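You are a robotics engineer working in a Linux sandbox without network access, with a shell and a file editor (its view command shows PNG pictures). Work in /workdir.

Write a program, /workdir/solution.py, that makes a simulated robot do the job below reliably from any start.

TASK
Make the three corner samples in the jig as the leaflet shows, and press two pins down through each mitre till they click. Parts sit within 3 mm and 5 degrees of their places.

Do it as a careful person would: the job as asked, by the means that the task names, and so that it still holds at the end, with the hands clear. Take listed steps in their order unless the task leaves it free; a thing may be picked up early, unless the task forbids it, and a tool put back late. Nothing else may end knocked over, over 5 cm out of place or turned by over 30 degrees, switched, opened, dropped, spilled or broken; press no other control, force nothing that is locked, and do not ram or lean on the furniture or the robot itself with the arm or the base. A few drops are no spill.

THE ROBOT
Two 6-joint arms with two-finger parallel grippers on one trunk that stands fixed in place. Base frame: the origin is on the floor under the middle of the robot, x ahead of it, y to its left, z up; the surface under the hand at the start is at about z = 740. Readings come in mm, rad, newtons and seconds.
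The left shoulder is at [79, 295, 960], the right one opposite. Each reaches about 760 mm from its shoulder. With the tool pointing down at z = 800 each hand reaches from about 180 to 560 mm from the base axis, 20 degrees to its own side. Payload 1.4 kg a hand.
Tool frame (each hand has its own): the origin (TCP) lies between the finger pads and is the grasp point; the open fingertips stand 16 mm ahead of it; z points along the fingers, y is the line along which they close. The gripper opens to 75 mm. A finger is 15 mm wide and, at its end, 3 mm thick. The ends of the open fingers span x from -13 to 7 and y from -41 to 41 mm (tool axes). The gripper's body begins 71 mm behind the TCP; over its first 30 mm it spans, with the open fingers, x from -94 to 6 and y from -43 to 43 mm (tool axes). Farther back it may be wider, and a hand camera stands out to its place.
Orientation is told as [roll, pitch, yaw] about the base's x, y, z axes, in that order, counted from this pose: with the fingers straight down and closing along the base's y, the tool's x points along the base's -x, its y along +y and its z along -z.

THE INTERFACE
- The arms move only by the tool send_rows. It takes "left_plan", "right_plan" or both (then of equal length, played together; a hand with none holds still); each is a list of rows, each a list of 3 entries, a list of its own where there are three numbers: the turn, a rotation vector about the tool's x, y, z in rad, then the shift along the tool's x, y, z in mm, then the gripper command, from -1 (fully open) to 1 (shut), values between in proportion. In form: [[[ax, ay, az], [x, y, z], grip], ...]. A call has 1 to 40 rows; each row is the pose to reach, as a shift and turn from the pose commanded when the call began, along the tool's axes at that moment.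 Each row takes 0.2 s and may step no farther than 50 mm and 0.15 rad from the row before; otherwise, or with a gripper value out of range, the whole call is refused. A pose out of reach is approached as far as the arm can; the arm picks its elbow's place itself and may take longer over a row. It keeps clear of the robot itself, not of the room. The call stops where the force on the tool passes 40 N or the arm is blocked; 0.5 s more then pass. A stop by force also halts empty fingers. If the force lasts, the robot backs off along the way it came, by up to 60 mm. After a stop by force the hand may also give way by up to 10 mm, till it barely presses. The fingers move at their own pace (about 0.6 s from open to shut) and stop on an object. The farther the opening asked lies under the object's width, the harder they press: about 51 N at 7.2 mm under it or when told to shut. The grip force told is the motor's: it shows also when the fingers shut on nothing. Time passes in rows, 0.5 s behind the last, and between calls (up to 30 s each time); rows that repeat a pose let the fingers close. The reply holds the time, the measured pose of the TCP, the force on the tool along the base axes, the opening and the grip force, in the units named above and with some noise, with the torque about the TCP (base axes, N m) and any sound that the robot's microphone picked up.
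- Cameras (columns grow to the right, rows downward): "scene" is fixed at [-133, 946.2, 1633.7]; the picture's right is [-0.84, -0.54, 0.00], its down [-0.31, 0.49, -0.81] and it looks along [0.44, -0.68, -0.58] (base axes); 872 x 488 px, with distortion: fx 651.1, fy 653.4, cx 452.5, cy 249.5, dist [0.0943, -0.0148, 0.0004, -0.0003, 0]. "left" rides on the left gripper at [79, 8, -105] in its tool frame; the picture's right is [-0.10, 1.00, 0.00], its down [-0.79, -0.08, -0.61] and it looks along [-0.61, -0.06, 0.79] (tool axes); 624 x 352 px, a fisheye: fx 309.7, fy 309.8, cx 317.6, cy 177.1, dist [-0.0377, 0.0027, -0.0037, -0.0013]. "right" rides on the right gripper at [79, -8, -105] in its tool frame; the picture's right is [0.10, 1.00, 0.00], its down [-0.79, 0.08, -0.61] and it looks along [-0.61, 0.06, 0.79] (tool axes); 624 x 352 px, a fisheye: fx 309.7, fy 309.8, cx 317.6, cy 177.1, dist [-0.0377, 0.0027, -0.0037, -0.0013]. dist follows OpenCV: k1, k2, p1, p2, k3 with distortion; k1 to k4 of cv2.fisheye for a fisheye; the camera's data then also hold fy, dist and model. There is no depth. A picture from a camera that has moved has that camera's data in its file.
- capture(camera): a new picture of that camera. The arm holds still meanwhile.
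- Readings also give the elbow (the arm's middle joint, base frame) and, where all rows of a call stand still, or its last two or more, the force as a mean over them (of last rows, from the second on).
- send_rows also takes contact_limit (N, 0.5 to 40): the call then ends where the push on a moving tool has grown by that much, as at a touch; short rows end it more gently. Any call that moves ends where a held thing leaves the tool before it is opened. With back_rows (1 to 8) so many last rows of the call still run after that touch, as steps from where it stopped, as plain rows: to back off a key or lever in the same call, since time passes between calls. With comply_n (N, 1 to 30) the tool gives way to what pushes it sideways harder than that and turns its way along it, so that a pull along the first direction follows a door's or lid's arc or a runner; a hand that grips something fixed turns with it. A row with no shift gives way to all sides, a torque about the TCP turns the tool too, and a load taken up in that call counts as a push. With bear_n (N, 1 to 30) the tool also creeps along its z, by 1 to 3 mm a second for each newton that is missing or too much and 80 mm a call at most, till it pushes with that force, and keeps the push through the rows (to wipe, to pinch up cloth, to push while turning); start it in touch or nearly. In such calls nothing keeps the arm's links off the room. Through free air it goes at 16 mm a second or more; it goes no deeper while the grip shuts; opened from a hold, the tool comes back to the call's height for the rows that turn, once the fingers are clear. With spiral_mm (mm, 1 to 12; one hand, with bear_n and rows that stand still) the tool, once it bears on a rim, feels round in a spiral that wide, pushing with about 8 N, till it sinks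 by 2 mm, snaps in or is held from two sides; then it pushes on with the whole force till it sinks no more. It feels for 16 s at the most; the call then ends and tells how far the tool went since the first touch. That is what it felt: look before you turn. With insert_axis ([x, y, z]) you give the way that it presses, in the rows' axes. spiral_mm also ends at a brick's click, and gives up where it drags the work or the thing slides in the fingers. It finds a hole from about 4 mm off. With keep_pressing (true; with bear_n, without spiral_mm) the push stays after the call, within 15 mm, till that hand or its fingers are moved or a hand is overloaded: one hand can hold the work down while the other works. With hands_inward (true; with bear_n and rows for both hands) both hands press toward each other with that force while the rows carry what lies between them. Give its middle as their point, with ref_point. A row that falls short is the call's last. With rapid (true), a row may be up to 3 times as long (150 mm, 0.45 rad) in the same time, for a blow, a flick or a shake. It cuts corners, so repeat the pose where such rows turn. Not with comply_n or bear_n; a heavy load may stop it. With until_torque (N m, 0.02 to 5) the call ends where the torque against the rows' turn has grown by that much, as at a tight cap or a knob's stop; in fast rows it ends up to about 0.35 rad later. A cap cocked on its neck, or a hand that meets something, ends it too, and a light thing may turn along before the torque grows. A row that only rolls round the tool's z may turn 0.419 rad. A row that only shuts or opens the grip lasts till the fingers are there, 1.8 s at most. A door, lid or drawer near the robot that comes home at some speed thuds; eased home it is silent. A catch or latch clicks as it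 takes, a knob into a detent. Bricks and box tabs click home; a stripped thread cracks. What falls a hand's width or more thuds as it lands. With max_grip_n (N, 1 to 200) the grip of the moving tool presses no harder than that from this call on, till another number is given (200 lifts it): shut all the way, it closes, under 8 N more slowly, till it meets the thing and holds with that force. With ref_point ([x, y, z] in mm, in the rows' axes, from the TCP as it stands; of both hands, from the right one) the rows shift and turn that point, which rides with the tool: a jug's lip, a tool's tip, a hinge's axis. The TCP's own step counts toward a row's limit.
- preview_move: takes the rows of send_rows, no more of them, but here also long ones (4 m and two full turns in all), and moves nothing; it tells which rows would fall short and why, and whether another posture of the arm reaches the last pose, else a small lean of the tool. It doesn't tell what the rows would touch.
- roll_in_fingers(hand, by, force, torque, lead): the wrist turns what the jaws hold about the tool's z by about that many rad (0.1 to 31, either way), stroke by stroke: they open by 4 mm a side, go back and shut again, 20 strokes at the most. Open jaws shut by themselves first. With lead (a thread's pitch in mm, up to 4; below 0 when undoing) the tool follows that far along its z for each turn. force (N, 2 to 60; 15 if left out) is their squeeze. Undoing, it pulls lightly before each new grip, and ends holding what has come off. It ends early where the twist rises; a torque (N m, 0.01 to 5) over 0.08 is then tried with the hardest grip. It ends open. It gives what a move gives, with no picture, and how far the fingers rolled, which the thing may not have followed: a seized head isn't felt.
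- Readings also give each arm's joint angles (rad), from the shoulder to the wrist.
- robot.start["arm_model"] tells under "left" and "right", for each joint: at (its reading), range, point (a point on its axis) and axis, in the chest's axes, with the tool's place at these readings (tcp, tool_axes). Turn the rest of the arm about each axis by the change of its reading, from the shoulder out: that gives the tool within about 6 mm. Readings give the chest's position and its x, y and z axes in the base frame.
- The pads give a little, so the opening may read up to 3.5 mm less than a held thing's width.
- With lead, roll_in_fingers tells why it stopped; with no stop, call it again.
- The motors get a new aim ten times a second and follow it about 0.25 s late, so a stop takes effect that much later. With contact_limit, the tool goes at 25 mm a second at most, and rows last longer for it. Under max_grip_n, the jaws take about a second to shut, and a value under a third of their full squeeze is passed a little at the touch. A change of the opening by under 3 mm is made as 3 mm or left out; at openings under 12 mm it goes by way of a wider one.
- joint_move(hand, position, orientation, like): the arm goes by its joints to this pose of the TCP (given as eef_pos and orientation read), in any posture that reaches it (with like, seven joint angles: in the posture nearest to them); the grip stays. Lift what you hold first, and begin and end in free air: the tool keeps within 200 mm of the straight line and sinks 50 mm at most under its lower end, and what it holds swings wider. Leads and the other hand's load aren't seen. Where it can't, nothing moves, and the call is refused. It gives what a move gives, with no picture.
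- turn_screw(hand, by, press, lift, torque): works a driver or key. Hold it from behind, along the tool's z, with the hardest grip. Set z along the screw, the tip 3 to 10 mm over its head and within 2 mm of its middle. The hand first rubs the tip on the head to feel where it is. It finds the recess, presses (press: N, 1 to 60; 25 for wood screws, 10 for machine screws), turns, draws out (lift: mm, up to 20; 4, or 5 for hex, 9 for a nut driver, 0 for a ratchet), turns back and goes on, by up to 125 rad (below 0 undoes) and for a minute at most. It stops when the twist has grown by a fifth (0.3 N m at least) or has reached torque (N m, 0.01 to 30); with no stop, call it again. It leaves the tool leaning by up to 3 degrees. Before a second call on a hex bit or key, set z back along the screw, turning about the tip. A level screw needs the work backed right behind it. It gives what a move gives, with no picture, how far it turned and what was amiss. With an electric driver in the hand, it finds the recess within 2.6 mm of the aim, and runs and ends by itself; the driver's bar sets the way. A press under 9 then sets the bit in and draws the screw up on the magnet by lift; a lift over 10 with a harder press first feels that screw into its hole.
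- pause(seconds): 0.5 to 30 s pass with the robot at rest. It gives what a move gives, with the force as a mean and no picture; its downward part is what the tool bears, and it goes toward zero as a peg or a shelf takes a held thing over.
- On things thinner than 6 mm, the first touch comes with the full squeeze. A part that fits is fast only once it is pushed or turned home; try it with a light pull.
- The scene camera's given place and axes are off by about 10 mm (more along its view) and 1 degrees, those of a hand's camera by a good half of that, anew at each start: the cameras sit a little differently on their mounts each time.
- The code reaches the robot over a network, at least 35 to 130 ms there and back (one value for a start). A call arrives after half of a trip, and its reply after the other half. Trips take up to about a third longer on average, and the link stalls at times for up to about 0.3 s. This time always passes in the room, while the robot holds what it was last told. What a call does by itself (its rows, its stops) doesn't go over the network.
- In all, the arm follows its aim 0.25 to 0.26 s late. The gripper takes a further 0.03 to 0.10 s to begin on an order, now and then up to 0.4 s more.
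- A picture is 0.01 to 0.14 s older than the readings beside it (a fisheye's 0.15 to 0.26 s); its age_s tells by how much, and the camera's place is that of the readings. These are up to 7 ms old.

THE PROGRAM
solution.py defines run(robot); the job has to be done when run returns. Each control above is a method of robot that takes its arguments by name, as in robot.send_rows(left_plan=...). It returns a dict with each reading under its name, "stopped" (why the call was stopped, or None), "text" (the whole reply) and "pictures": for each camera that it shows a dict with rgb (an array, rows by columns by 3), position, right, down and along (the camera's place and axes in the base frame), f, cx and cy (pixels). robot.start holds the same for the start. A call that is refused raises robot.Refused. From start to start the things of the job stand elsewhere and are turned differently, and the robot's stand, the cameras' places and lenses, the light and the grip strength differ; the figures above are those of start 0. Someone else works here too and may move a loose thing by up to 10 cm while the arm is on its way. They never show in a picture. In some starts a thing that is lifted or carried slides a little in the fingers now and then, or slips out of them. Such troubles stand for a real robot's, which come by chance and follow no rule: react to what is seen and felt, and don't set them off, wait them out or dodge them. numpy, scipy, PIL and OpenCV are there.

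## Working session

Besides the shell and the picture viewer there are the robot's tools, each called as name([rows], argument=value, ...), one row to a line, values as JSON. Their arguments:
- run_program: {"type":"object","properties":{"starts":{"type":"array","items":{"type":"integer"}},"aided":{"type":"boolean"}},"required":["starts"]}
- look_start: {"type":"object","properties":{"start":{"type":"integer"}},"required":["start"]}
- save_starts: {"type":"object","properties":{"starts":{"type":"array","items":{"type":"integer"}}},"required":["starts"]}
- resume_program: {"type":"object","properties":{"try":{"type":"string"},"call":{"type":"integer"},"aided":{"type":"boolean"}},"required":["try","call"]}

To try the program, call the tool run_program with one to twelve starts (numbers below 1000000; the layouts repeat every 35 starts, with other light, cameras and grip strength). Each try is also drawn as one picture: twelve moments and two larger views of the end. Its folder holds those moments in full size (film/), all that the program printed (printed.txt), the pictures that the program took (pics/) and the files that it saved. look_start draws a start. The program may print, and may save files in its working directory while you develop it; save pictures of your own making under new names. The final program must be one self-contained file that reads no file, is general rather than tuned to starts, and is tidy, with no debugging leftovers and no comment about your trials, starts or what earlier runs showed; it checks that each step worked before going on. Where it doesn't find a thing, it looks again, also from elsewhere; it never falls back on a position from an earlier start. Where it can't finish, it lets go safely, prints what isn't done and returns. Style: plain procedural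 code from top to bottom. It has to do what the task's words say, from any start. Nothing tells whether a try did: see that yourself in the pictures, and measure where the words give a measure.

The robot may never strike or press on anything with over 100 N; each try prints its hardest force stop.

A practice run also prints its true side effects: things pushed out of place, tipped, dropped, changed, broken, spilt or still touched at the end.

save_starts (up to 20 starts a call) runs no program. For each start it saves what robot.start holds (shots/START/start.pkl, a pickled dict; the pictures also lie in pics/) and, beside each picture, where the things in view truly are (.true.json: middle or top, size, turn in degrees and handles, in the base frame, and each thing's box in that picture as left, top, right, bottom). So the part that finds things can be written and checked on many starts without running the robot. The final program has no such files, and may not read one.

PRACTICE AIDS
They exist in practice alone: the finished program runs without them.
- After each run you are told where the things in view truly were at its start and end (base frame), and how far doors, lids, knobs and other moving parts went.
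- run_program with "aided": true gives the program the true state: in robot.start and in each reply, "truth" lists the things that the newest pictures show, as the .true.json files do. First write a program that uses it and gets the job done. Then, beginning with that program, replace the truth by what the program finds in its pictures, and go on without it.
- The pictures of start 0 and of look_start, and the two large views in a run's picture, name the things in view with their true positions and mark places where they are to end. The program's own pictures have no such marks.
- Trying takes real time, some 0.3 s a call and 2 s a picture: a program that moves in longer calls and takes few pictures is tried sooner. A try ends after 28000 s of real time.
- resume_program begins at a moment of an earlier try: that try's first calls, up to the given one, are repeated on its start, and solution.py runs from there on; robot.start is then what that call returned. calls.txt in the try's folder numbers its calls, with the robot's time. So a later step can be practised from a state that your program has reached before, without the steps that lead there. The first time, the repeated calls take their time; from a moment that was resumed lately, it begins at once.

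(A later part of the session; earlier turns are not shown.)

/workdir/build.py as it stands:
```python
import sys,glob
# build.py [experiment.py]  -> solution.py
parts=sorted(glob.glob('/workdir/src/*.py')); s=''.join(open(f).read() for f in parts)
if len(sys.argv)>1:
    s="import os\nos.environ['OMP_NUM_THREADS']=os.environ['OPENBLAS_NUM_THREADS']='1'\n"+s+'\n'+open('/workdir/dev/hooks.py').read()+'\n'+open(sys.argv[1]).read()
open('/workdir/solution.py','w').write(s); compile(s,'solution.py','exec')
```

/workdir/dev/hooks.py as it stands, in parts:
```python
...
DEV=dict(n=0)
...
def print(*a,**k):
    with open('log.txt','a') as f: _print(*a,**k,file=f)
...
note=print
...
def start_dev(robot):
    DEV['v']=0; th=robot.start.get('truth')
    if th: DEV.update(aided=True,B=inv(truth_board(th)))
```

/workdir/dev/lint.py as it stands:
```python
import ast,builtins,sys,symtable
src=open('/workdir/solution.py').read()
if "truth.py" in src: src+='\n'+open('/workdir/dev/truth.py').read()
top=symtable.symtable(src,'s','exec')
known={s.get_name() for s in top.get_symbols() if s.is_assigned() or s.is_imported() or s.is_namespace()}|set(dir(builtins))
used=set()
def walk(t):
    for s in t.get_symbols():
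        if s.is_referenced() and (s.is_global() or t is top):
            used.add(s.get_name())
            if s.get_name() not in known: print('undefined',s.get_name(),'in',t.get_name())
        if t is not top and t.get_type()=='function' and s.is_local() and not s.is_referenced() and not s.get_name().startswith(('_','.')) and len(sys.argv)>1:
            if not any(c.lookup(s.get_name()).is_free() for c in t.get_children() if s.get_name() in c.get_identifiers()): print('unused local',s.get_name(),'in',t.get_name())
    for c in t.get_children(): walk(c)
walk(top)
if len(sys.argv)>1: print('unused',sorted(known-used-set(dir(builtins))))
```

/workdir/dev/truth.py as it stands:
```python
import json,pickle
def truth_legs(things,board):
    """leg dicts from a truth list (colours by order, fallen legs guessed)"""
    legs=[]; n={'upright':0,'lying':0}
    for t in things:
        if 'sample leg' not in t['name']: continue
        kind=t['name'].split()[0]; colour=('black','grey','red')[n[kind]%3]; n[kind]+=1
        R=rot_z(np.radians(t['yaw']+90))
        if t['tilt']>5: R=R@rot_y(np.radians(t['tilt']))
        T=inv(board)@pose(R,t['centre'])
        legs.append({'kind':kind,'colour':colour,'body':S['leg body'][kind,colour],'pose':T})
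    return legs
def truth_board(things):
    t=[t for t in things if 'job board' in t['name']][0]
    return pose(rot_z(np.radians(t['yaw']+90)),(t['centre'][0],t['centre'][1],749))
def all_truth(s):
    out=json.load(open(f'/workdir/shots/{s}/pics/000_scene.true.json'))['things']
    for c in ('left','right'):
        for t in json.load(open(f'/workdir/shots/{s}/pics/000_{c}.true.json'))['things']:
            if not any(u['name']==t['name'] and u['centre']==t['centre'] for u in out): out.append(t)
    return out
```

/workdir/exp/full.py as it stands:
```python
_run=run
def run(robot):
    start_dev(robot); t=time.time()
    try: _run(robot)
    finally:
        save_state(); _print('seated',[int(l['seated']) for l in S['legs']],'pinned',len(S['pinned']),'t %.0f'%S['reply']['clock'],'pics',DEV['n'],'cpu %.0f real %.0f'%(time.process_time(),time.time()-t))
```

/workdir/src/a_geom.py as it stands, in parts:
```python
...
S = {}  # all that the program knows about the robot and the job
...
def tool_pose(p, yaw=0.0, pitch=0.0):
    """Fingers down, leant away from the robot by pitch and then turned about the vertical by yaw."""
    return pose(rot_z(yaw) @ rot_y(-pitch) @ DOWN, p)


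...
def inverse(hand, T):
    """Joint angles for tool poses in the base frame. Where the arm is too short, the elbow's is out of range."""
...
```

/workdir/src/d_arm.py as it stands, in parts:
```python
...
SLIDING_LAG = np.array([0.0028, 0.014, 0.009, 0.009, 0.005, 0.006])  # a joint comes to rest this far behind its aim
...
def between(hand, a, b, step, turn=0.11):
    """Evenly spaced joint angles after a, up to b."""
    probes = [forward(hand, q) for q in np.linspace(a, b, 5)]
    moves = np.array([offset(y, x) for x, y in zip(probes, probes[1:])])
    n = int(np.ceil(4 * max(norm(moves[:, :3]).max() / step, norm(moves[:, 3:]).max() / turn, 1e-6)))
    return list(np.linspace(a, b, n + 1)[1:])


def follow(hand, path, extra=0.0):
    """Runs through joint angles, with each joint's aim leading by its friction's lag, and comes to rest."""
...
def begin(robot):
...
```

run_program(starts=[140,143,152,154,157,168], aided=true)

```text
start 140: the program ran to its end; ended at 1620 s after 1578 calls; force stops 0; side effects: none; picture: runs/027_start140/film.png
truly, at the start (base frame, mm): upright sample leg middle [331.0, 398.0, 799.0], turned -60.0 degrees; lying sample leg middle [460.0, -174.0, 764.0], turned 11.0 degrees; upright sample leg middle [381.0, 197.0, 799.0], turned -26.0 degrees; lying sample leg middle [555.0, -337.0, 764.0], turned 21.0 degrees; upright sample leg middle [633.0, 330.0, 799.0], turned -51.0 degrees; lying sample leg middle [343.0, -95.0, 764.0], turned -7.0 degrees; corner sample job board middle [480.0, 68.0, 757.0], turned -90.0 degrees; pinning jig middle [540.0, 68.0, 798.0], turned -90.0 degrees
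truly, at the end (base frame, mm): upright sample leg middle [540.0, 228.0, 811.0], turned -90.0 degrees; lying sample leg middle [540.0, 193.0, 846.0], turned -90.0 degrees; upright sample leg middle [541.0, 103.0, 811.0], turned -90.0 degrees; lying sample leg middle [541.0, 67.0, 846.0], turned -90.0 degrees; upright sample leg middle [540.0, -22.0, 811.0], turned -90.0 degrees; lying sample leg middle [540.0, -57.0, 846.0], turned -90.0 degrees; corner pin middle [540.0, 236.0, 849.0], turned -71.0 degrees
seated [1, 1, 1, 1, 1, 1] pinned 6 t 1620 pics 299 cpu 79 real 3090

start 143: the program ran to its end; ended at 1360 s after 1261 calls; force stops 1, the hardest at 40 N; side effects: sample lying black on the floor; sample lying silver on the floor; sample jig was pushed out of place; picture: runs/027_start143/film.png
truly, at the start (base frame, mm): upright sample leg middle [438.0, 243.0, 799.0], turned 161.0 degrees; lying sample leg middle [399.0, -464.0, 764.0], turned 98.0 degrees; upright sample leg middle [680.0, 213.0, 799.0], turned -102.0 degrees; lying sample leg middle [376.0, -330.0, 764.0], turned -33.0 degrees; upright sample leg middle [562.0, 206.0, 799.0], turned 130.0 degrees; lying sample leg middle [527.0, -373.0, 764.0], turned 148.0 degrees; corner sample job board middle [530.0, -132.0, 757.0], turned -90.0 degrees; pinning jig middle [590.0, -132.0, 798.0], turned -90.0 degrees; keepsake button middle [383.0, 388.0, 750.0], turned -90.0 degrees
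truly, at the end (base frame, mm): upright sample leg middle [232.0, -233.0, 793.0], turned 24.0 degrees; upright sample leg middle [346.0, -183.0, 808.0], turned 24.0 degrees; upright sample leg middle [459.0, -133.0, 823.0], turned 24.0 degrees; lying sample leg middle [491.0, -356.0, 758.0], turned 44.0 degrees; corner pin middle [580.0, 34.0, 750.0], turned -121.0 degrees; corner pin middle [475.0, -73.0, 761.0], turned -112.0 degrees; pinning jig middle [379.0, -169.0, 800.0], turned 24.0 degrees
seated [1, 1, 1, 1, 1, 1] pinned 0 t 1360 pics 237 cpu 90 real 2361

start 152: the program ran to its end; ended at 2903 s after 1983 calls; force stops 0; side effects: sample pin is still touched; picture: runs/027_start152/film.png
truly, at the start (base frame, mm): upright sample leg middle [538.0, 242.0, 799.0], turned -17.0 degrees; lying sample leg middle [709.0, -327.0, 764.0], turned -77.0 degrees; upright sample leg middle [568.0, 84.0, 799.0], turned 64.0 degrees; lying sample leg middle [444.0, -26.0, 764.0], turned 179.0 degrees; upright sample leg middle [428.0, 106.0, 799.0], turned -90.0 degrees; lying sample leg middle [552.0, -224.0, 764.0], turned -84.0 degrees; corner sample job board middle [580.0, -32.0, 757.0], turned -90.0 degrees; pinning jig middle [640.0, -32.0, 798.0], turned -90.0 degrees; keepsake button middle [433.0, 488.0, 750.0], turned -90.0 degrees
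truly, at the end (base frame, mm): upright sample leg middle [639.0, 128.0, 811.0], turned -90.0 degrees; lying sample leg middle [639.0, 93.0, 846.0], turned -90.0 degrees; upright sample leg middle [640.0, 3.0, 811.0], turned -90.0 degrees; lying sample leg middle [639.0, -33.0, 850.0], turned -89.0 degrees; upright sample leg middle [640.0, -123.0, 811.0], turned -90.0 degrees; lying sample leg middle [757.0, -183.0, 754.0], turned -91.0 degrees; corner pin middle [702.0, 108.0, 750.0], turned -122.0 degrees; corner pin middle [247.0, 420.0, 1002.0], turned -81.0 degrees; corner pin middle [520.0, -12.0, 761.0], turned -90.0 degrees; corner pin middle [520.0, -52.0, 761.0], turned -90.0 degrees; corner pin middle [520.0, -92.0, 761.0], turned -90.0 degrees; corner pin middle [520.0, -132.0, 761.0], turned -90.0 degrees
seated [1, 1, 1, 0, 0, 1] pinned 0 t 2903 pics 399 cpu 293 real 3793

start 154: the program ran to its end; ended at 2150 s after 1669 calls; force stops 0; side effects: none; picture: runs/027_start154/film.png
truly, at the start (base frame, mm): upright sample leg middle [527.0, 347.0, 799.0], turned 3.0 degrees; lying sample leg middle [467.0, 84.0, 764.0], turned 57.0 degrees; upright sample leg middle [730.0, 469.0, 799.0], turned -141.0 degrees; lying sample leg middle [534.0, -309.0, 764.0], turned 88.0 degrees; upright sample leg middle [581.0, 398.0, 799.0], turned 38.0 degrees; lying sample leg middle [509.0, -130.0, 764.0], turned -89.0 degrees; corner sample job board middle [580.0, 68.0, 757.0], turned -90.0 degrees; pinning jig middle [640.0, 68.0, 798.0], turned -90.0 degrees
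truly, at the end (base frame, mm): upright sample leg middle [641.0, 227.0, 811.0], turned -90.0 degrees; lying sample leg middle [642.0, 192.0, 846.0], turned -90.0 degrees; upright sample leg middle [642.0, 103.0, 811.0], turned -90.0 degrees; lying sample leg middle [640.0, 67.0, 850.0], turned -90.0 degrees; upright sample leg middle [642.0, -22.0, 811.0], turned -90.0 degrees; lying sample leg middle [640.0, -58.0, 850.0], turned -90.0 degrees; keepsake button middle [433.0, 588.0, 750.0], turned -90.0 degrees; peg holder middle [433.0, 648.0, 744.0], turned -90.0 degrees; keepsake plate middle [433.0, 688.0, 750.0], turned -90.0 degrees
seated [1, 1, 1, 0, 0, 0] pinned 0 t 2150 pics 321 cpu 225 real 3050

start 157: the program ran to its end; ended at 1059 s after 884 calls; force stops 0; side effects: none; picture: runs/027_start157/film.png
truly, at the start (base frame, mm): upright sample leg middle [390.0, 322.0, 799.0], turned -43.0 degrees; lying sample leg middle [342.0, -426.0, 764.0], turned -24.0 degrees; upright sample leg middle [462.0, 257.0, 799.0], turned -32.0 degrees; lying sample leg middle [300.0, 8.0, 764.0], turned 96.0 degrees; upright sample leg middle [406.0, 190.0, 799.0], turned 36.0 degrees; lying sample leg middle [329.0, -138.0, 764.0], turned 76.0 degrees; corner sample job board middle [430.0, -32.0, 757.0], turned -90.0 degrees; pinning jig middle [490.0, -32.0, 798.0], turned -90.0 degrees; keepsake button middle [283.0, 488.0, 750.0], turned -90.0 degrees
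truly, at the end (base frame, mm): upright sample leg middle [490.0, 128.0, 811.0], turned -90.0 degrees; lying sample leg middle [490.0, 93.0, 846.0], turned -90.0 degrees; upright sample leg middle [490.0, 3.0, 811.0], turned -90.0 degrees; lying sample leg middle [490.0, -32.0, 846.0], turned -90.0 degrees; upright sample leg middle [490.0, -122.0, 811.0], turned -90.0 degrees; lying sample leg middle [490.0, -157.0, 846.0], turned -90.0 degrees; peg holder middle [283.0, 548.0, 744.0], turned -90.0 degrees; keepsake plate middle [283.0, 588.0, 750.0], turned -90.0 degrees
seated [1, 1, 1, 1, 1, 1] pinned 6 t 1059 pics 192 cpu 56 real 1869

start 168: the program ran to its end; ended at 1415 s after 1065 calls; force stops 0; side effects: none; picture: runs/027_start168/film.png
truly, at the start (base frame, mm): upright sample leg middle [475.0, 246.0, 799.0], turned -59.0 degrees; lying sample leg middle [319.0, -150.0, 764.0], turned 36.0 degrees; upright sample leg middle [256.0, 178.0, 799.0], turned 93.0 degrees; lying sample leg middle [226.0, -232.0, 764.0], turned -26.0 degrees; upright sample leg middle [539.0, 387.0, 799.0], turned 62.0 degrees; lying sample leg middle [252.0, -37.0, 764.0], turned 108.0 degrees; pinning jig middle [440.0, 18.0, 798.0], turned -90.0 degrees; corner sample job board middle [380.0, 18.0, 757.0], turned -90.0 degrees; leaflet middle [697.0, 120.0, 873.0], turned -79.0 degrees
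truly, at the end (base frame, mm): upright sample leg middle [438.0, 179.0, 811.0], turned -90.0 degrees; lying sample leg middle [439.0, 143.0, 846.0], turned -90.0 degrees; upright sample leg middle [439.0, 54.0, 811.0], turned -90.0 degrees; lying sample leg middle [439.0, 18.0, 846.0], turned -90.0 degrees; upright sample leg middle [439.0, -72.0, 811.0], turned -90.0 degrees; lying sample leg middle [440.0, -107.0, 846.0], turned -90.0 degrees; corner pin middle [438.0, 186.0, 849.0], turned -80.0 degrees
seated [1, 1, 1, 1, 1, 1] pinned 6 t 1415 pics 228 cpu 152 real 2339
```

```bash
cd /workdir; n=$(grep -n "^pin" runs/027_start143/log.txt | head -1 | cut -d: -f1); tail -n +$n runs/027_start143/log.txt | grep -v "    hole" | cut -c1-140 | head -90
```

```text
pin ('red', 0) ('right', array([0.4 , 0.21, 0.12])) t 465
  take 4 gap 2.7 [ 1.71  0.71 11.03]
    tip 75 [-3.85  1.47] 27
   aimed 8 84 [-6.19 -0.49] [0. 0. 0.]
   dip 85 [7.03 0.6  4.8 ] 0.0018685349484899305 | [ 5.6  2.  31. ] t1
    tip 86 [-2.34 -1.51] 31
   aimed 3 90 [ 0.02 -0.2 ] [0. 0. 0.]
   dip 91 [-0.89  0.1  -2.68] 0.015321487217716756 | 
   dip 92 [-0.73  0.21 -2.81] 0.019366147465701755 | 
   sink 0 [ 6.51  2.8  21.49] [0.8 0.4 5.2] | [ 2.6  2.  24. ] t22
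   sink 1 [ 1.27  2.59 20.91] [ 0.2 -0.4  3. ] | [-3.4  2.  23. ] t24
   sink 2 [ 1.09  2.56 20.89] [-2.1  0.3  2.4] | [-3.4  2.  23. ] t24
   sink 3 [ 1.35  2.65 20.79] [-1.4 -0.3  3. ] | [-3.4  2.  23. ] t24
   sink 4 [ 1.48  2.76 20.67] [1.5 1.  4.1] | [-3.4  2.  23. ] t25
   sink 5 [ 1.5   2.67 20.63] [-1.7  0.   3.6] | [-3.4  2.  23. ] t25
   sink 6 [ 1.77  2.69 20.53] [-3.  -1.4  2.3] | [-3.4  2.  23. ] t26
   sink 7 [ 1.75  2.77 20.39] [2.3 0.8 3.8] | [-3.4  2.  23. ] t26
   sink 8 [ 1.57  2.68 20.43] [-2.9  0.1  2.2] | [-3.4  2.  23. ] t26
   sink 9 [ 1.94  2.72 20.23] [-1.7 -0.9  3. ] | [-3.4  2.  23. ] t27
   sink 10 [ 2.19  2.8  19.99] [4.5 1.9 3.2] | [-3.4  2.  23. ] t28
   sink 11 [ 1.97  2.78 20.02] [0.5 1.  4.5] | [-3.4  2.  23. ] t28
   sink 12 [ 2.36  2.82 19.92] [-2.6 -1.   2.4] | [-3.4  2.  23. ] t29
   push 4 [ -8.99   0.26 -11.28] [ 0.4 -0.8  0.9] 2.7 
   push 8 [-14.78   0.66 -14.42] [-0.9 -0.3  4.6] 2.7 
   push 12 [-19.78  -0.21 -17.68] [-1.8  0.6  9.7] 2.7 
   push 16 [-51.48  -3.69 -63.7 ] [-0.4  0.9  4.1] 2.7 
   push 20 [-54.36  -3.91 -65.25] [-1.8  0.6  6.7] 2.7 
   push 24 [-55.3   -4.2  -66.18] [ 0.1  0.9 12.7] 2.7 
   push 28 [-56.22  -4.24 -67.32] [ 0.9  2.  15.2] 2.7 
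   push 32 [-58.21  -4.03 -69.91] [ 0.6  0.9 21.8] 2.7 
   after 106 -4.583228218761818 | 
pin ('grey', 0) ('right', array([0.5 , 0.38, 0.34])) t 625
  take 2 gap 2.7 [ 1.15 -0.17 10.64]
    tip 110 [-0.94  1.21] 40
   aimed 8 119 [-2.78 -2.52] [0. 0. 0.]
   dip 120 [ 2.65  2.42 -1.09] 0.01851404269073642 | [ 2.6  3.  25. ] t3
    tip 121 [-1.49 -1.66] 24
   aimed 4 126 [-0.35  0.18] [0. 0. 0.]
   dip 127 [ 2.12  0.29 -0.89] 0.01639749799465995 | [ 1.6  0.  25. ] t2
    tip 128 [-0.11 -0.39] 25
   aimed 8 137 [-1.08  1.42] [-1.23 -0.43  0.  ]
   dip 138 [ 1.44 -0.73 -1.5 ] 0.008469396033089494 | [ 1.6  0.  25. ] t6
   dip 139 [ 1.88 -0.53 -1.79] 0.01577000814097662 | [ 1.6  0.  24. ] t6
    tip 140 [-4.14 -1.64] 28
   aimed 8 149 [-0.45 -0.82] [1.23 0.43 0.  ]
   dip 150 [ 2.2   1.83 -0.76] 0.02070414072031368 | [ 0.6  0.  25. ] t9
    tip 151 [-0.79  0.1 ] 43
   aimed 8 160 [ 1.02 -0.  ] [-0.4   1.13  0.  ]
   dip 161 [-1.25  1.26 -0.4 ] 0.019425064559155603 | [-4.4  0.  25. ] t11
    tip 162 [-0.2  -0.09] 38
   aimed 4 167 [-0.32 -0.3 ] [ 0.4  -1.13  0.  ]
   dip 168 [ 0.89 -0.38 -3.15] 0.017043324793667214 | [-1.4 -2.  22. ] t10
   sink 0 [-0.83 -0.05 16.65] [0.3 0.5 6. ] | [ 0.6  1.  19. ] t10
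   sink 1 [-1.41 -1.08 16.15] [1.9 0.3 4.3] | [-0.4  0.  18. ] t10
   sink 2 [-1.42 -1.17 16.  ] [-4.1 -1.4  3.2] | [-0.4  0.  18. ] t10
   sink 3 [-1.14 -1.04 16.  ] [-3.3 -1.7  2.7] | [-0.4  0.  18. ] t9
   sink 4 [-1.37 -1.11 16.07] [0.7 0.2 3.8] | [-0.4  0.  18. ] t10
   sink 5 [-1.37 -1.26 15.95] [-2.1 -0.4  2.7] | [-0.4 -1.  18. ] t10
   sink 6 [-1.13 -1.14 16.  ] [-0.9 -0.8  4.3] | [-0.4  0.  18. ] t9
   sink 7 [-1.59 -1.21 15.96] [ 2.6 -0.3  4.4] | [-0.4  0.  18. ] t10
   sink 8 [-1.89 -1.67 15.78] [-2.4 -1.1  3.2] | [-0.4 -1.  18. ] t10
   sink 9 [-1.22 -1.36 15.75] [-4.  -1.4  3. ] | [-0.4 -1.  18. ] t9
   sink 10 [-1.63 -1.39 15.79] [ 0.7 -0.7  4.7] | [-0.4 -1.  18. ] t10
   sink 11 [-1.53 -1.66 15.59] [-1.7 -1.4  4.1] | [-0.4 -1.  18. ] t10
   sink 12 [-1.04 -1.5  15.64] [-3.8 -1.6  3.5] | [-0.4 -1.  18. ] t9
   push 4 [-1.51 -1.55  1.24] [-0.5 -0.6  4.4] 2.7 
   push 8 [-2.3  -0.2  -0.01] [ 1.3  0.1 10.4] 2.7 
   push 12 [-3.98 -0.48 -2.43] [-3.2 -1.2 11.8] 2.7 
   push 16 [-4.62 -1.41 -3.7 ] [-0.6  0.2 19.4] 2.7 
   push 20 [-5.82 -1.62 -5.96] [-1.4 -0.7 20.7] 2.7 
   push 24 [ -7.47  -3.46 -10.25] [-0.3  0.1 26.3] 2.7 
   push 28 [-11.44  -3.51 -17.48] [-1.3 -0.2 28. ] 2.7 
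   push 32 [-14.19  -1.42 -23.41] [ 0.1 -0.2 31.5] 2.5 
   after 182 7.920743933206026 | [-3.4 -1.  17. ] t16
   push 4 [-2.18  1.65 -0.98] [1.  0.3 5.4] 2.7 
   push 8 [-2.02  2.08 -3.82] [1.8 0.8 9.3] 2.7 
   push 12 [-3.1   1.03 -5.9 ] [-0.7  0.7 12.8] 2.7 
   push 16 [-4.04  0.46 -9.61] [ 2.1  0.1 16.1] 2.7 
   push 20 [ -6.45   1.44 -13.13] [ 1.9  0.6 20.4] 2.7 
   push 24 [ -6.48   0.58 -14.47] [ 2.1  1.7 23.5] 2.7 
   push 28 [ -8.7    1.06 -21.59] [ 0.6  0.2 26.8] 2.7 
   push 32 [ -9.09   1.51 -23.02] [ 0.   0.5 30.5] 2.7 
   pressed 185 False 0.8446534602357474 | 
pin ('black', 0) ('left', array([ 0.7 , -0.43, -0.51])) t 992
  STOP right stopped in row 19 (right hand): the held thing left the tool; the commanded pose is now the measured one heard: thud, thud, thu
  take 0 gap 2.5 [ 0.07 -0.16 11.08]
    tip 189 [-8.87 -1.65] 49
   aimed 5 195 [0.48 0.04] [0. 0. 0.]
   dip 196 [-1.32  0.07 -2.02] 0.022536913989568363 | [-0.4  0.  23. ] t10
   dip 197 [-1.44 -0.01 -2.21] 0.02113708438281159 | [-0.4  0.  23. ] t10
```

View /workdir/runs/027_start143/film.png

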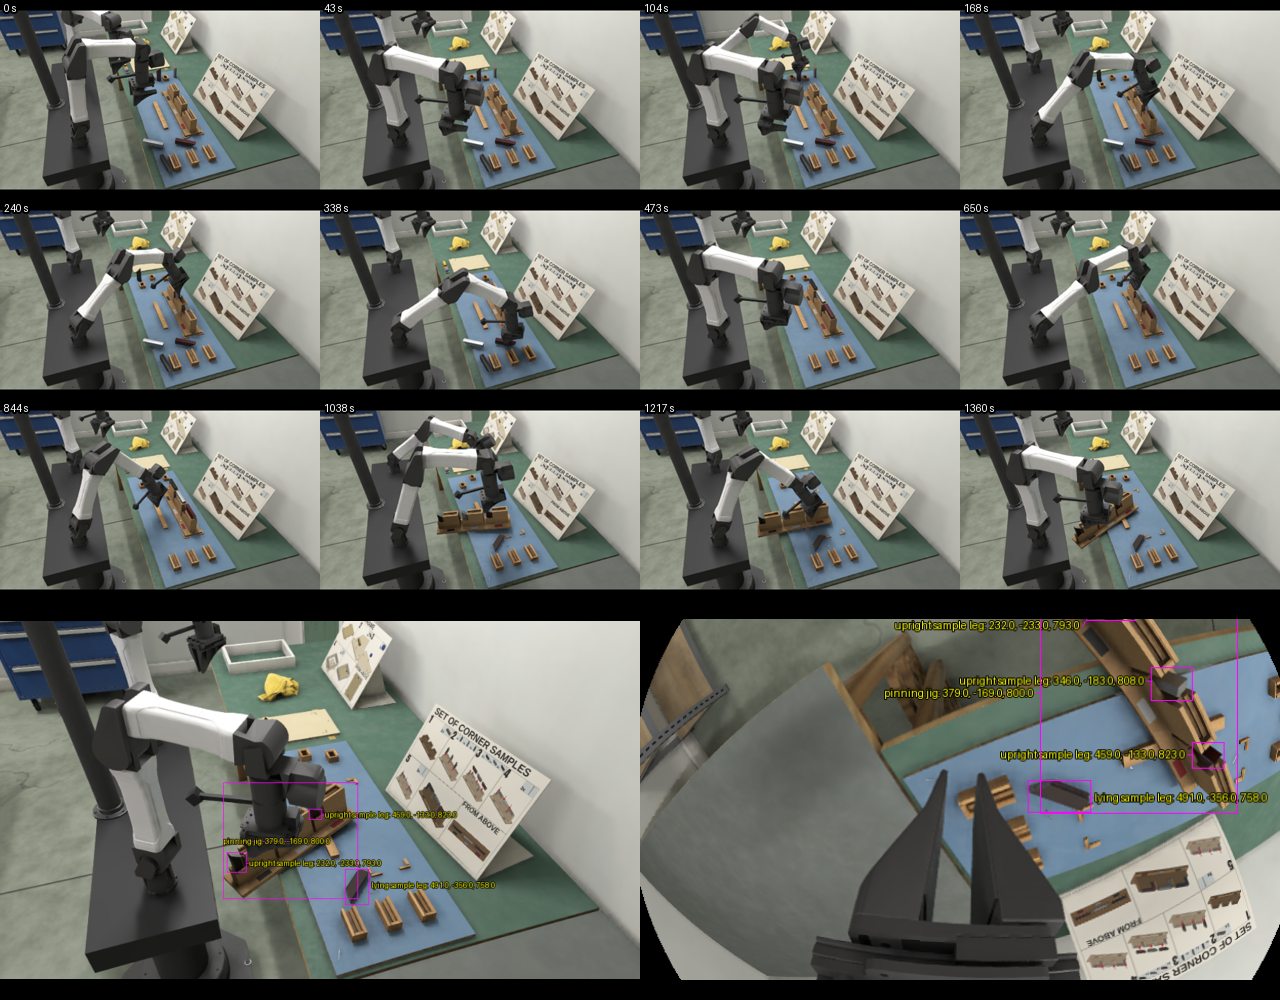

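```bash
cd /workdir; cat > pl.py <<'EOF'
# pl.py run.. : compact pin log
import sys,re,glob
for run in sys.argv[1:]:
  for d in sorted(glob.glob('/workdir/runs/'+run+'*')):
    L=open(d+'/log.txt').read().split('\n'); on=False; out=d[-12:]
    for l in L:
        l=re.sub(r' +',' ',l.replace('[ ','[')).strip()
        if l.startswith('pin '): on=True; out+='\n'+re.sub(r"array|[()',]",'',l)
        if not on: continue
        w=l.split(' ')
        tr=l.split('|')[1].strip() if '|' in l else ''
        if w[0]=='take': out+=' take'+l[l.index('['):]
        elif w[0]=='tip': out+='\n  tip'+l[l.index('['):]
        elif w[0]=='aimed': out+=' aim'+w[1]+l[l.index('['):l.index(']')+1]
        elif w[0]=='dip': out+=' dip'+w[1]+l[l.index('['):l.index(']')+1]+' '+tr
        elif w[0]=='sink': last=' sink'+w[1]+l[l.index('['):l.index(']')+1]+' '+tr; out=re.sub(r'\n   sink[^\n]*$','',out)+'\n  '+last
        elif w[0]=='push': out=re.sub(r' push\d+\[[^\]]*\]$','',out)+' push'+w[1]+l[l.index('['):l.index(']')+1]
        elif w[0] in('after','pressed'): out+=' '+re.sub(r'(\.\d)\d+',r'\1',l)
        elif w[0] in('STOP','PIN','REFUSED'): out+='\n  '+l[:110]
    print(out)
EOF
python pl.py 027_start140 027_start157 027_start168 | cut -c1-200
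```

```text
027_start140
pin red 0 right [0.5  0.43 0.55] t 459 take[0.95 1.3 11.33]
  tip[0.34 -2.69] 50 aim4[0.18 -0.16] dip78[-1.56 -0.66 -1.79] [-2.4 -1. 23. ] t3 dip79[-0.86 -0.31 -2.33] [-1.4 -1. 23. ] t3
  tip[0.85 -0.15] 46 aim6[0.51 0.02] dip88[-0.78 -0.03 1.09] [-1.4 0. 25. ] t7
  tip[-1.67 0.41] 46 aim3[0.22 0.21] dip94[-1.45 -0.89 0.13] [-2.4 -1. 25. ] t3
  tip[0.05 0.01] 48 aim7[-0.19 0.06] dip104[-0.35 -0.3 -2.96] [-1.4 -1. 19. ] t2
   sink10[0.9 -0.58 9.94] [-1.4 0. 10. ] t4 push32[-6.74 -3.97 -16.68] after 116 7.1 | [-0.4 1. 7. ] t3 push8[-2.77 -1.41 -4.91] pressed 119 True 1.7 | [0.6 1. 2. ] t1
pin grey 0 left [0.4  -0.24 -0.38] t 673 take[1.03 0.01 10.81]
  tip[-3.48 0.69] 35 aim6[0.04 0.16] dip131[-1.09 0.31 -6.45] [-0.4 0. 18. ] t3
   sink1[-1.53 0.57 10.08] [-1.4 0. 10. ] t3 push32[-7.72 3.61 -14.48] after 134 6.3 | [-0.4 1. 6. ] t3 push12[-2.93 1.84 -5.05] pressed 137 True 1.3 | [-0.4 0. 1. ] t0
pin black 0 left [0.3  -0.06 -0.14] t 782 take[1.02 0.46 11.1 ]
  tip[-0.3 -0.49] 36 aim8[0.7 1.22] dip151[-1.53 -1.02 -2.42] [-2.4 0. 22. ] t4 dip152[-1.57 -1.05 -2.65] [-2.4 0. 22. ] t4
  tip[-1.36 -0.17] 26 aim4[0.22 0.11] dip159[-0.75 -0.02 -2.36] [-1.4 0. 21. ] t3 dip160[-1.39 0.06 -5. ] [-1.4 0. 19. ] t3
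   sink1[-0.83 -0.88 13.24] [-1.4 0. 13. ] t4 push32[-8.13 1.23 -16.79] after 163 6.0 | [-1.4 1. 6. ] t3 push12[-2.04 1.43 -4.33] pressed 166 True 1.5 | [-0.4 1. 1. ] t0
pin red 1 right [0.5  0.36 0.24] t 919 take[0.44 -0.73 11.39]
  tip[0.19 3.31] 53 aim8[0.76 -1.67] dip180[-1.26 1.35 0.36] [-1.4 2. 25. ] t5
  tip[-1.08 0.42] 64 aim8[1.89 0.22] dip191[-0.93 0.44 0.14] [-1.4 1. 25. ] t3
  tip[0.43 -0.84] 43 aim6[-0.25 -0.07] dip200[-2.23 -0.87 0.05] [-2.4 0. 25. ] t4
  tip[-0.06 -0.57] 53 aim8[1.81 0.99] dip211[-1.3 -0.88 -4.63] [-1.4 -1. 21. ] t3
   sink0[0.1 1.59 13.18] [0.6 1. 13. ] t3 push32[-8.91 -2.94 -19.53] after 213 7.5 | [-1.4 1. 8. ] t2 push12[-4.88 -2.14 -6.74] pressed 216 True 1.4 | [0.6 1. 2. ] t1
pin grey 1 left [0.4  -0.32 -0.4 ] t 1179 take[1.78 -0.35 11.11]
  tip[-2.47 0.93] 30 aim8[-0.1 1.19] dip230[-0.72 -0.74 -3.04] [-2.4 0. 22. ] t2
   sink1[-0.1 0.35 12.96] [-0.4 0. 13. ] t3 push32[-7.44 3.39 -17.56] after 233 6.4 | [-0.4 1. 6. ] t1 push12[-5.78 1.48 -5.89] pressed 236 True 0.8 | [0.6 0. 2. ] t0
pin black 1 left [0.3  -0.16 -0.16] t 1299 take[0.63 -0.21 11.07]
  tip[-0.75 1.2 ] 31 aim8[-0.19 0.7 ] dip250[0.84 -0.5 0.34] [0.6 0. 25. ] t6
  tip[-0.24 -1.24] 36 aim7[-0.01 -0.52] dip260[1.3 0.55 0.17] [0.6 0. 25. ] t4
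  tip[-0.05 -0.55] 39 aim8[0.6 -0.62] dip271[-1.93 0.86 -0.42] [-3.4 0. 25. ] t6
  tip[-0.31 0.11] 23 aim8[-0.26 -0.45] dip282[1.82 0.43 -0.23] [0.6 0. 25. ] t5
  tip[0.35 -0.08] 25 aim8[0.26 0.67] dip293[-1.44 0.61 -3.85] [-1.4 0. 22. ] t3
   sink1[-1.31 -0.24 12.33] [-1.4 0. 13. ] t2 push32[-8.03 0.14 -15.58] after 296 6.4 | [-1.4 0. 7. ] t2 push12[-2.74 1.14 -4.95] pressed 299 True 1.7 | [-0.4 0. 1. ] t0
027_start157
pin red 0 right [0.2  0.3  0.11] t 397 take[0.8 0.63 10.92]
  tip[0.43 -0.35] 42 aim1[-0.17 -0.14] dip68[-1.17 -0.3 -3.33] [-1.4 0. 22. ] t1
   sink2[-1.56 0.05 13.15] [-1.4 0. 13. ] t1 push32[-6.1 -0.88 -16.88] after 72 6.2 | push12[-1.07 -0.81 -3.95] pressed 75 True 2.1 |
pin grey 0 left [0.4  -0.45 -0.26] t 471 take[0.83 -0.22 11.81]
  tip[-5.27 1.19] 16 aim8[0.31 1.25] dip89[-1.43 0.04 -0.53] [-3.4 1. 24. ] t10
  tip[4.99 -2.29] 34 aim2[-0.16 -0.28] dip94[-0.95 1.02 -3.67] [-1.4 0. 21. ] t4
   sink1[-0.39 -0.06 11.7 ] [-1.4 0. 12. ] t2 push32[-8.45 2.84 -17.71] after 97 5.9 | [-1.4 1. 6. ] t1 push12[-3.02 0.8 -4.8 ] pressed 100 True 2.0 | [-0.4 0. 1. ] t1
pin black 0 left [0.2  -0.31 -0.04] t 610 take[0.97 0.23 10.87]
  tip[0.1 -1.27] 10 aim2[0.15 -0.19] dip108[-1.87 0.84 -1.7 ] [-1.4 0. 23. ] t3 dip109[-2.22 0.95 -3.57] [-1.4 0. 21. ] t3
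   sink0[-0.41 -0.22 11.8 ] [-0.4 0. 12. ] t1 push32[-5.79 1.53 -14.73] after 111 6.2 | [-1.4 1. 6. ] t2 push12[-1.64 0.77 -3.91] pressed 114 True 2.2 | [-0.4 0. 1. ] t1
pin red 1 right [0.2 0.2 0.1] t 673 take[0.95 0.19 11.78]
  tip[-2.12 0.79] 38 aim2[-0.31 0.08] dip122[-1.38 -0.71 -3.26] [-0.4 0. 21. ] t5
   sink1[-1.84 0.29 11.08] [-0.4 0. 11. ] t2 push32[-6.87 -0.09 -15.35] after 125 5.3 | [-1.4 0. 6. ] t1 push8[-1.23 -0.41 -1.59] pressed 128 True 2.9 | [-0.4 0. 2. ] t0
pin grey 1 right [0.4  0.38 0.32] t 751 take[1.87 0.4 11.42]
  tip[0.04 0.88] 41 aim4[0.12 -0.13] dip138[-0.46 -0.03 -2.59] [-0.4 1. 22. ] t3 dip139[-1.51 -0.82 -6.34] [-1.4 0. 19. ] t3
   sink7[-0.87 1.09 10.88] [-0.4 1. 11. ] t2 push32[-8.56 -1.8 -16.8 ] after 148 6.9 | [-1.4 0. 7. ] t1 push12[-1.87 -0.82 -5.13] pressed 151 True 2.4 | [-0.4 0. 1. ] t0
pin black 1 left [0.2  -0.38 -0.06] t 852 take[1.16 0.32 12.84]
  tip[-0.15 -1.5 ] 42 aim1[0.26 0.14] dip158[-1.33 0.36 0.39] [-1.4 0. 25. ] t3
  tip[-0.45 -0.35] 19 aim6[0.35 -0.13] dip167[-1.69 0.71 0.22] [-1.4 0. 25. ] t4
  tip[-0.1 0.03] 33 aim8[1.11 1.59] dip178[-3.56 -0.93 0.06] [-2.4 -2. 25. ] t7
  tip[0.38 -0.02] 32 aim2[0.11 -0.1 ] dip183[-1.03 0.84 -2.79] [-0.4 0. 22. ] t4 dip184[-1.62 1.08 -6.75] [-0.4 0. 18. ] t5
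   sink3[-0.06 -0.28 12.51] [0.6 0. 12. ] t2 push32[-5.49 1.11 -17.31] after 189 4.6 | [-1.4 1. 5. ] t1 push8[-2.21 -0.1 -1.69] pressed 192 True 2.3 | [-0.4 0. 1. ] t0
027_start168
pin red 0 right [0.1  0.23 0.3 ] t 696 take[1.55 0.42 11.71]
  tip[-0.73 -0. ] 41 aim3[0.19 0.06] dip99[-1.08 -0.5 -4.66] [-0.4 0. 20. ] t1
   sink1[-1.28 -0.21 13.14] [-1.4 0. 13. ] t1 push32[-3.58 -2.72 -16.68] after 102 5.5 | [-2.4 1. 6. ] t2 push8[-0.15 -0.56 -1.55] pressed 105 True 3.3 |
pin grey 0 left [0.1  -0.42 -0.2 ] t 777 take[1.64 -0.5 11.49]
  tip[-0.12 1.86] 65 aim8[-0.45 0.14] dip119[-0.33 0.35 -2.67] [-1.4 1. 23. ] t1 dip120[-0.69 0.54 -7.45] [-1.4 1. 18. ] t1
   sink0[-0.51 0.62 12.93] [-1.4 0. 13. ] t1 push32[-6.23 1.11 -17.44] after 122 4.8 | [-2.4 1. 5. ] t1 push8[-2.9 -1.38 -2.33] pressed 125 True 1.4 | [-1.4 1. 1. ] t1
pin black 0 left [0.1  -0.23 -0.23] t 895 take[0.56 -0.66 10.71]
  tip[0.12 1.65] 29 aim4[-0.08 0.04] dip135[-0.81 0.26 -2.62] [-1.4 1. 22. ] t1 dip136[-1.74 0.48 -5.8 ] [-2.4 1. 19. ] t1
   sink0[-0.26 0.56 12.35] [-1.4 0. 12. ] t2 push32[-5.46 1.21 -14.63] after 138 5.9 | [-2.4 1. 6. ] t1 push12[-1.78 -1.36 -3.65] pressed 141 True 1.7 | [-2.4 1. 1. ] t2
pin red 1 right [0.1  0.15 0.28] t 970 take[1.84 -0.22 10.39]
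  tip[-0.32 1.87] 28 aim2[-0.04 0.09] dip149[-0.76 -0.54 -1.98] [-1.4 1. 23. ] t4 dip150[-1.22 -0.81 -4.3 ] [-1.4 0. 21. ] t4
   sink1[-0.89 0.98 13.33] [-1.4 1. 14. ] t2 push32[-4.26 -1.63 -15.92] after 153 7.0 | [-2.4 1. 7. ] t1 push12[-0.45 -1.61 -4.47] pressed 156 True 2.5 | [-1.4 0. 1. ] t1
pin grey 1 left [0.2  -0.49 -0.22] t 1041 take[0.91 0.22 10.84]
  tip[-1.74 -0.12] 33 aim4[0.13 -0.37] dip166[-1.52 1.31 -0.07] [-2.4 1. 25. ] t3
  tip[0.14 -0.29] 25 aim8[0.59 -0.65] dip177[-0.71 0.71 0.04] [-1.4 0. 25. ] t2
  tip[0.63 0.18] 34 aim8[1.38 1.32] dip188[-4.72 0.26 0.03] [-5.4 0. 25. ] t2
  tip[0.4 -0. ] 35 aim8[0.58 -1.51] dip199[-0.4 1.84 -4.63] [-1.4 1. 21. ] t2
   sink4[-1.14 0.81 11.83] [-2.4 1. 12. ] t1 push32[-8.24 1.38 -15.23] after 205 6.2 | [-2.4 1. 7. ] t1 push8[-1.5 0.72 -2.59] pressed 208 True 2.1 | [-1.4 1. 2. ] t1
pin black 1 left [0.  -0.03 -0.25] t 1310 take[1.16 1.18 10.83]
  tip[0.62 -3.09] 52 aim8[0. 0.25] dip222[-1.46 0.2 -3.98] [-2.4 -1. 21. ] t6
   sink1[-1.84 -0.4 13.01] [-3.4 0. 13. ] t5 push32[-4.03 -0.02 -14.16] after 225 6.1 | [-2.4 0. 6. ] t3 push8[-3.14 -1.06 -2.52] pressed 228 True 2.8 | [-2.4 1. 2. ] t1
```

```bash
cd /workdir; ls runs/027_start143 | grep -v "^c[0-9]"; sed -n '400,403p' runs/027_start143/calls.txt | cut -c1-300; for r in 152 154; do echo == $r; grep -A12 "^lying" runs/027_start$r/log.txt | grep "^lying\|down\|lean\|free\|tip\|open" | sed 's/ skew.* to / to /; s/  */ /g' | cut -c1-120 | head -42; done
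```

```text
S.pkl
calls.txt
film
film.png
log.txt
pics
printed.txt
solution.py
400 551.6 s send_rows
401 555.3 s send_rows
402 555.3 s capture
403 559.1 s send_rows
== 152
lying red t 252 right n1 c8.6 w18 to [ 52. -136. 123.] [ 0.34 -0. -0.94] seat4.2
 down tilt 20 lift 6.5 [-0.41 3.17 -0.34] [ 1.4 -0.3 1.5] | true [-3 2 7] y1 t21 
 lean | true [-3 2 7] y1 t21 
 free 22.0 | true [-1 0 5] y1 t33 
lying red t 304 right n1 c9.6 w18 to [ 52. -100. 122.] [ 0.3 0.5 -0.81] seat4.2
 down tilt 20 lift 6.5 [ 0.66 1.57 -1.06] [ 2.1 -0.3 0.3] | true [-2 0 7] y0 t21 
 lean | true [-2 0 7] y0 t21 
 free 22.0 | true [-1 0 5] y-1 t33 
 tip [-12.81 -98.38 102.38] [-13.18 -97.71 102.13] | true [-1 0 5] y-1 t34 
lying red t 342 right n1 c9.6 w18 to [ 52. -100. 122.] [ 0.3 0.5 -0.81] seat4.2
 down tilt 20 lift 6.5 [ 0.1 1.76 -0.78] [ 1. -0.6 0.2] | true [-3 0 7] y0 t20 
 lean | true [-3 0 7] y0 t20 
 free 22.0 | true [-1 0 5] y-1 t35 
 tip [-13.54 -99.54 102.56] [-12.83 -99.29 102.81] | true [-1 0 5] y-1 t33 
 tip [-13.54 -99.54 102.56] [ -4. -98.94 114.14] | true [ 2 1 10] y-8 t10 
lying red t 379 right n1 c9.6 w18 to [ 52. -100. 122.] [ 0.3 0.5 -0.81] seat4.2
 down tilt 20 lift 6.5 [0.54 2.48 1.45] [ 1.3 -0.1 0.4] | true [-3 0 10] y0 t21 
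 lean | true [-3 0 8] y0 t20 
 free 21.1 | true [-1 0 6] y-2 t31 
lying red t 412 right n1 c9.6 w18 to [ 52. -100. 122.] [ 0.3 0.5 -0.81] seat4.2
 down tilt 20 lift 6.5 [-0.02 1.37 -2.03] [1.9 0.8 0.7] | true [-3 0 6] y0 t21 
 lean | true [-3 0 6] y0 t21 
 free 21.1 | true [-2 0 5] y0 t29 
lying red t 452 right n1 c9.7 w18 to [ 52. -100. 122.] [ 0.3 0.5 -0.81] seat4.2
 down tilt 20 lift 6.5 [ 0.34 2.01 -1.78] [3.4 1.4 2. ] | true [-3 1 6] y0 t21 
 lean | true [-3 1 6] y0 t21 
 free 21.1 | true [-1 0 5] y-1 t33 
lying red t 491 right n1 c9.5 w18 to [ 52. -100. 122.] [ 0.3 0.5 -0.81] seat4.2
 down tilt 20 lift 6.5 [-0.55 1.34 0.79] [1.5 0.2 0.7] | true [-3 3 6] y0 t20 
 lean | true [-3 3 7] y0 t20 
 free 20.9 | true [-3 3 6] y0 t21 
 tip [-12.7 -95.13 103.55] [-11.16 -96.72 102.88] | true [-3 3 6] y0 t21 
lying red t 549 right n1 c9.1 w18 to [ 53. -102. 121.] [ 0.22 0.64 -0.73] seat3.6
 down tilt 17 lift 6.5 [-0.35 1.63 -1.7 ] [-0.8 0. -0.8] | true [-3 0 6] y0 t18 
 lean | true [-3 0 7] y0 t18 
 free 21.1 | true [-1 0 5] y-1 t32 
lying grey t 600 right n1 c10.7 w18 to [ 51. 23. 120.] [ 0.31 0.64 -0.7 ] seat5.0
 down tilt 24 lift 6.5 [ 0.19 2.4 -1.09] [5. 1.6 1.2] | true [-2 3 5] y0 t25 
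 lean | true [-2 3 5] y0 t25 
 free 21.1 | true [-1 0 5] y-1 t35 
 tip [-11.19 31.78 98.52] [-11.88 31.82 100.94] | true [-1 0 5] y-1 t32 
lying grey t 642 left n1 c11.0 w18 to [ 51. 37. 120.] [ 0.31 -0.64 -0.7 ] seat5.0
== 154
lying red t 298 right n1 c9.3 w18 to [ 53. -159. 122.] [ 0.27 0.34 -0.9 ] seat3.6
 down tilt 17 lift 6.5 [-0.78 2.24 2.78] [0.9 0.8 2.9] | true [-3 2 6] y0 t18 
 down tilt 17 lift 6.5 [-0.72 -0.22 1.05] [-3.5 0.1 3.3] | true [-3 0 6] y0 t18 
 lean | true [-3 0 6] y0 t18 
 free 21.1 | true [-2 1 5] y2 t29 
lying red t 351 right n1 c10.6 w18 to [ 52. -102. 121.] [ 0.26 0.64 -0.72] seat4.2
 down tilt 20 lift 6.5 [ 0.16 1.38 -2.24] [1.5 1.6 0.6] | true [-3 2 6] y0 t21 
 lean | true [-3 2 6] y0 t21 
 free 21.1 | true [-3 2 6] y0 t22 
 tip [-13.39 -93.26 101.63] [-12.89 -94.18 98.5 ] | true [-3 2 6] y0 t22 
 tip [-13.39 -93.26 101.63] [ -3.84 -91.28 115.23] | true [ 3 3 10] y-8 t9 
lying red t 389 right n1 c10.6 w18 to [ 52. -102. 121.] [ 0.26 0.64 -0.72] seat4.2
 down tilt 20 lift 6.5 [ 0.51 3.94 -1.61] [ 0.1 -0.3 5. ] | true [-3 2 6] y0 t21 
 lean | true [-3 2 8] y0 t21 
 free 21.1 | true [-2 0 5] y0 t26 
 tip [-12.87 -94.77 102.22] [-13.21 -95.49 100.8 ] | true [-2 0 5] y0 t30 
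 tip [-12.87 -94.77 102.22] [ -0.85 -91.22 121.14] | true [-2 0 4] y0 t39 
lying red t 428 right n1 c10.7 w18 to [ 52. -102. 121.] [ 0.26 0.64 -0.72] seat4.2
 down tilt 20 lift 6.5 [-0.41 1.45 -2.27] [-2.5 -0.4 -0.1] | true [-3 0 6] y0 t21 
 lean | true [-3 0 6] y0 t21 
 free 22.1 | true [-3 0 6] y0 t22 
 tip [-12.97 -95.53 100.01] [-12.5 -95.42 102.27] | true [-3 0 6] y0 t22 
 tip [-12.97 -95.53 100.01] [ -3.92 -93.53 120.07] | true [ 3 1 10] y-8 t7 
lying red t 466 right n1 c10.5 w18 to [ 52. -102. 121.] [ 0.26 0.64 -0.72] seat4.2
 down tilt 20 lift 6.5 [ 0.37 1.73 -2.11] [3.3 1.2 0.8] | true [-3 1 6] y0 t21 
 lean | true [-3 1 6] y0 t21 
 free 22.1 | true [-3 1 6] y0 t21 
 tip [-13.1 -95.94 101.69] [-12.53 -96.64 101.38] | true [-3 1 6] y0 t21 
lying red t 506 right n1 c10.7 w18 to [ 52. -102. 121.] [ 0.26 0.64 -0.72] seat4.2
 down tilt 20 lift 6.5 [-0.67 2.26 -1.39] [ 2.4 -0.3 -0.1] | true [-3 1 6] y0 t20 
 lean | true [-3 1 6] y0 t20 
 free 21.1 | true [-1 0 5] y-1 t33 
 tip [-13.51 -93.51 101.14] [-12.84 -94.7 100.24] | true [-1 0 5] y-1 t34 
lying red t 545 right n1 c10.4 w18 to [ 52. -102. 121.] [ 0.26 0.64 -0.72] seat4.2
 down tilt 20 lift 6.5 [-0.95 1.16 1.08] [-1.2 -1. 0.9] | true [-4 1 9] y0 t21 
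 lean | true [-3 1 6] y0 t21 
 free 22.1 | true [-2 0 5] y1 t34 
 tip [-14.03 -93.77 96.9 ] [-13.11 -93.91 99.01] | true [-2 0 5] y0 t31 
lying red t 588 right n1 c10.6 w18 to [ 52. -102. 121.] [ 0.26 0.64 -0.72] seat4.2
 down tilt 20 lift 6.5 [0.45 2.89 3.82] [-1.4 -0.5 0.4] | true [-2 3 11] y0 t21 
 down tilt 20 lift 6.5 [-0.67 -1.29 -3.14] [-4.4 -0.9 0.5] | true [-3 0 6] y0 t20 
 lean | true [0 0 8] y0 t21 
```

```bash
cd /workdir; cat >> dev/hooks.py <<'EOF'
_send=send; DEV['sends']=[]
def send(hand,aims,**k):
    a=S[hand]; before=(a['aim'].copy(),a['q'].copy()); ok=_send(hand,aims,**k)
    DEV['sends'].append((hand,sys._getframe(1).f_code.co_name,len(aims),*before,a['aim'].copy(),a['q'].copy(),DEV['n'],DEV.get('tag'),a['force'])); return ok
def save_sends(): pickle.dump(DEV['sends'],open('sends.pkl','wb'))
EOF
sed -i 's/save_state(); _print/save_state(); save_sends(); _print/' exp/full.py
cat > exp/e12.py <<'EOF'
def run(robot):
    start_dev(robot); begin(robot)
    hand='right'; arm=S[hand]; rng=np.random.default_rng(0)
    for k,(p,pitch) in enumerate((((330,-250,960),0.1),((520,-200,940),0.4),((640,-250,950),0.55))):
        q=inverse(hand,tool_pose(p,0.2,pitch)); note(q); DEV['tag']='go'; follow(hand,between(hand,arm['q'],q,30))
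        DEV['tag']='stair%d'%k; scale=np.array([0.3,1,0.8,0.8,0.5,0.5])
        for a in np.r_[np.arange(0,0.04,0.004),np.arange(0.04,-0.04,-0.004),np.arange(-0.04,0.021,0.004)]: send(hand,[q+a*scale])
        DEV['tag']='step%d'%k
        for _ in range(24):
            step=rng.choice([-1,0,1],6)*rng.uniform(0.003,0.02,6)*scale; step-=0.5*(arm['q']-q)*(step!=0)
            send(hand,[arm['q']+step+np.sign(step)*SLIDING_LAG])
    save_sends()
EOF
python build.py exp/e12.py && python dev/lint.py
```

```text
(no output)
```

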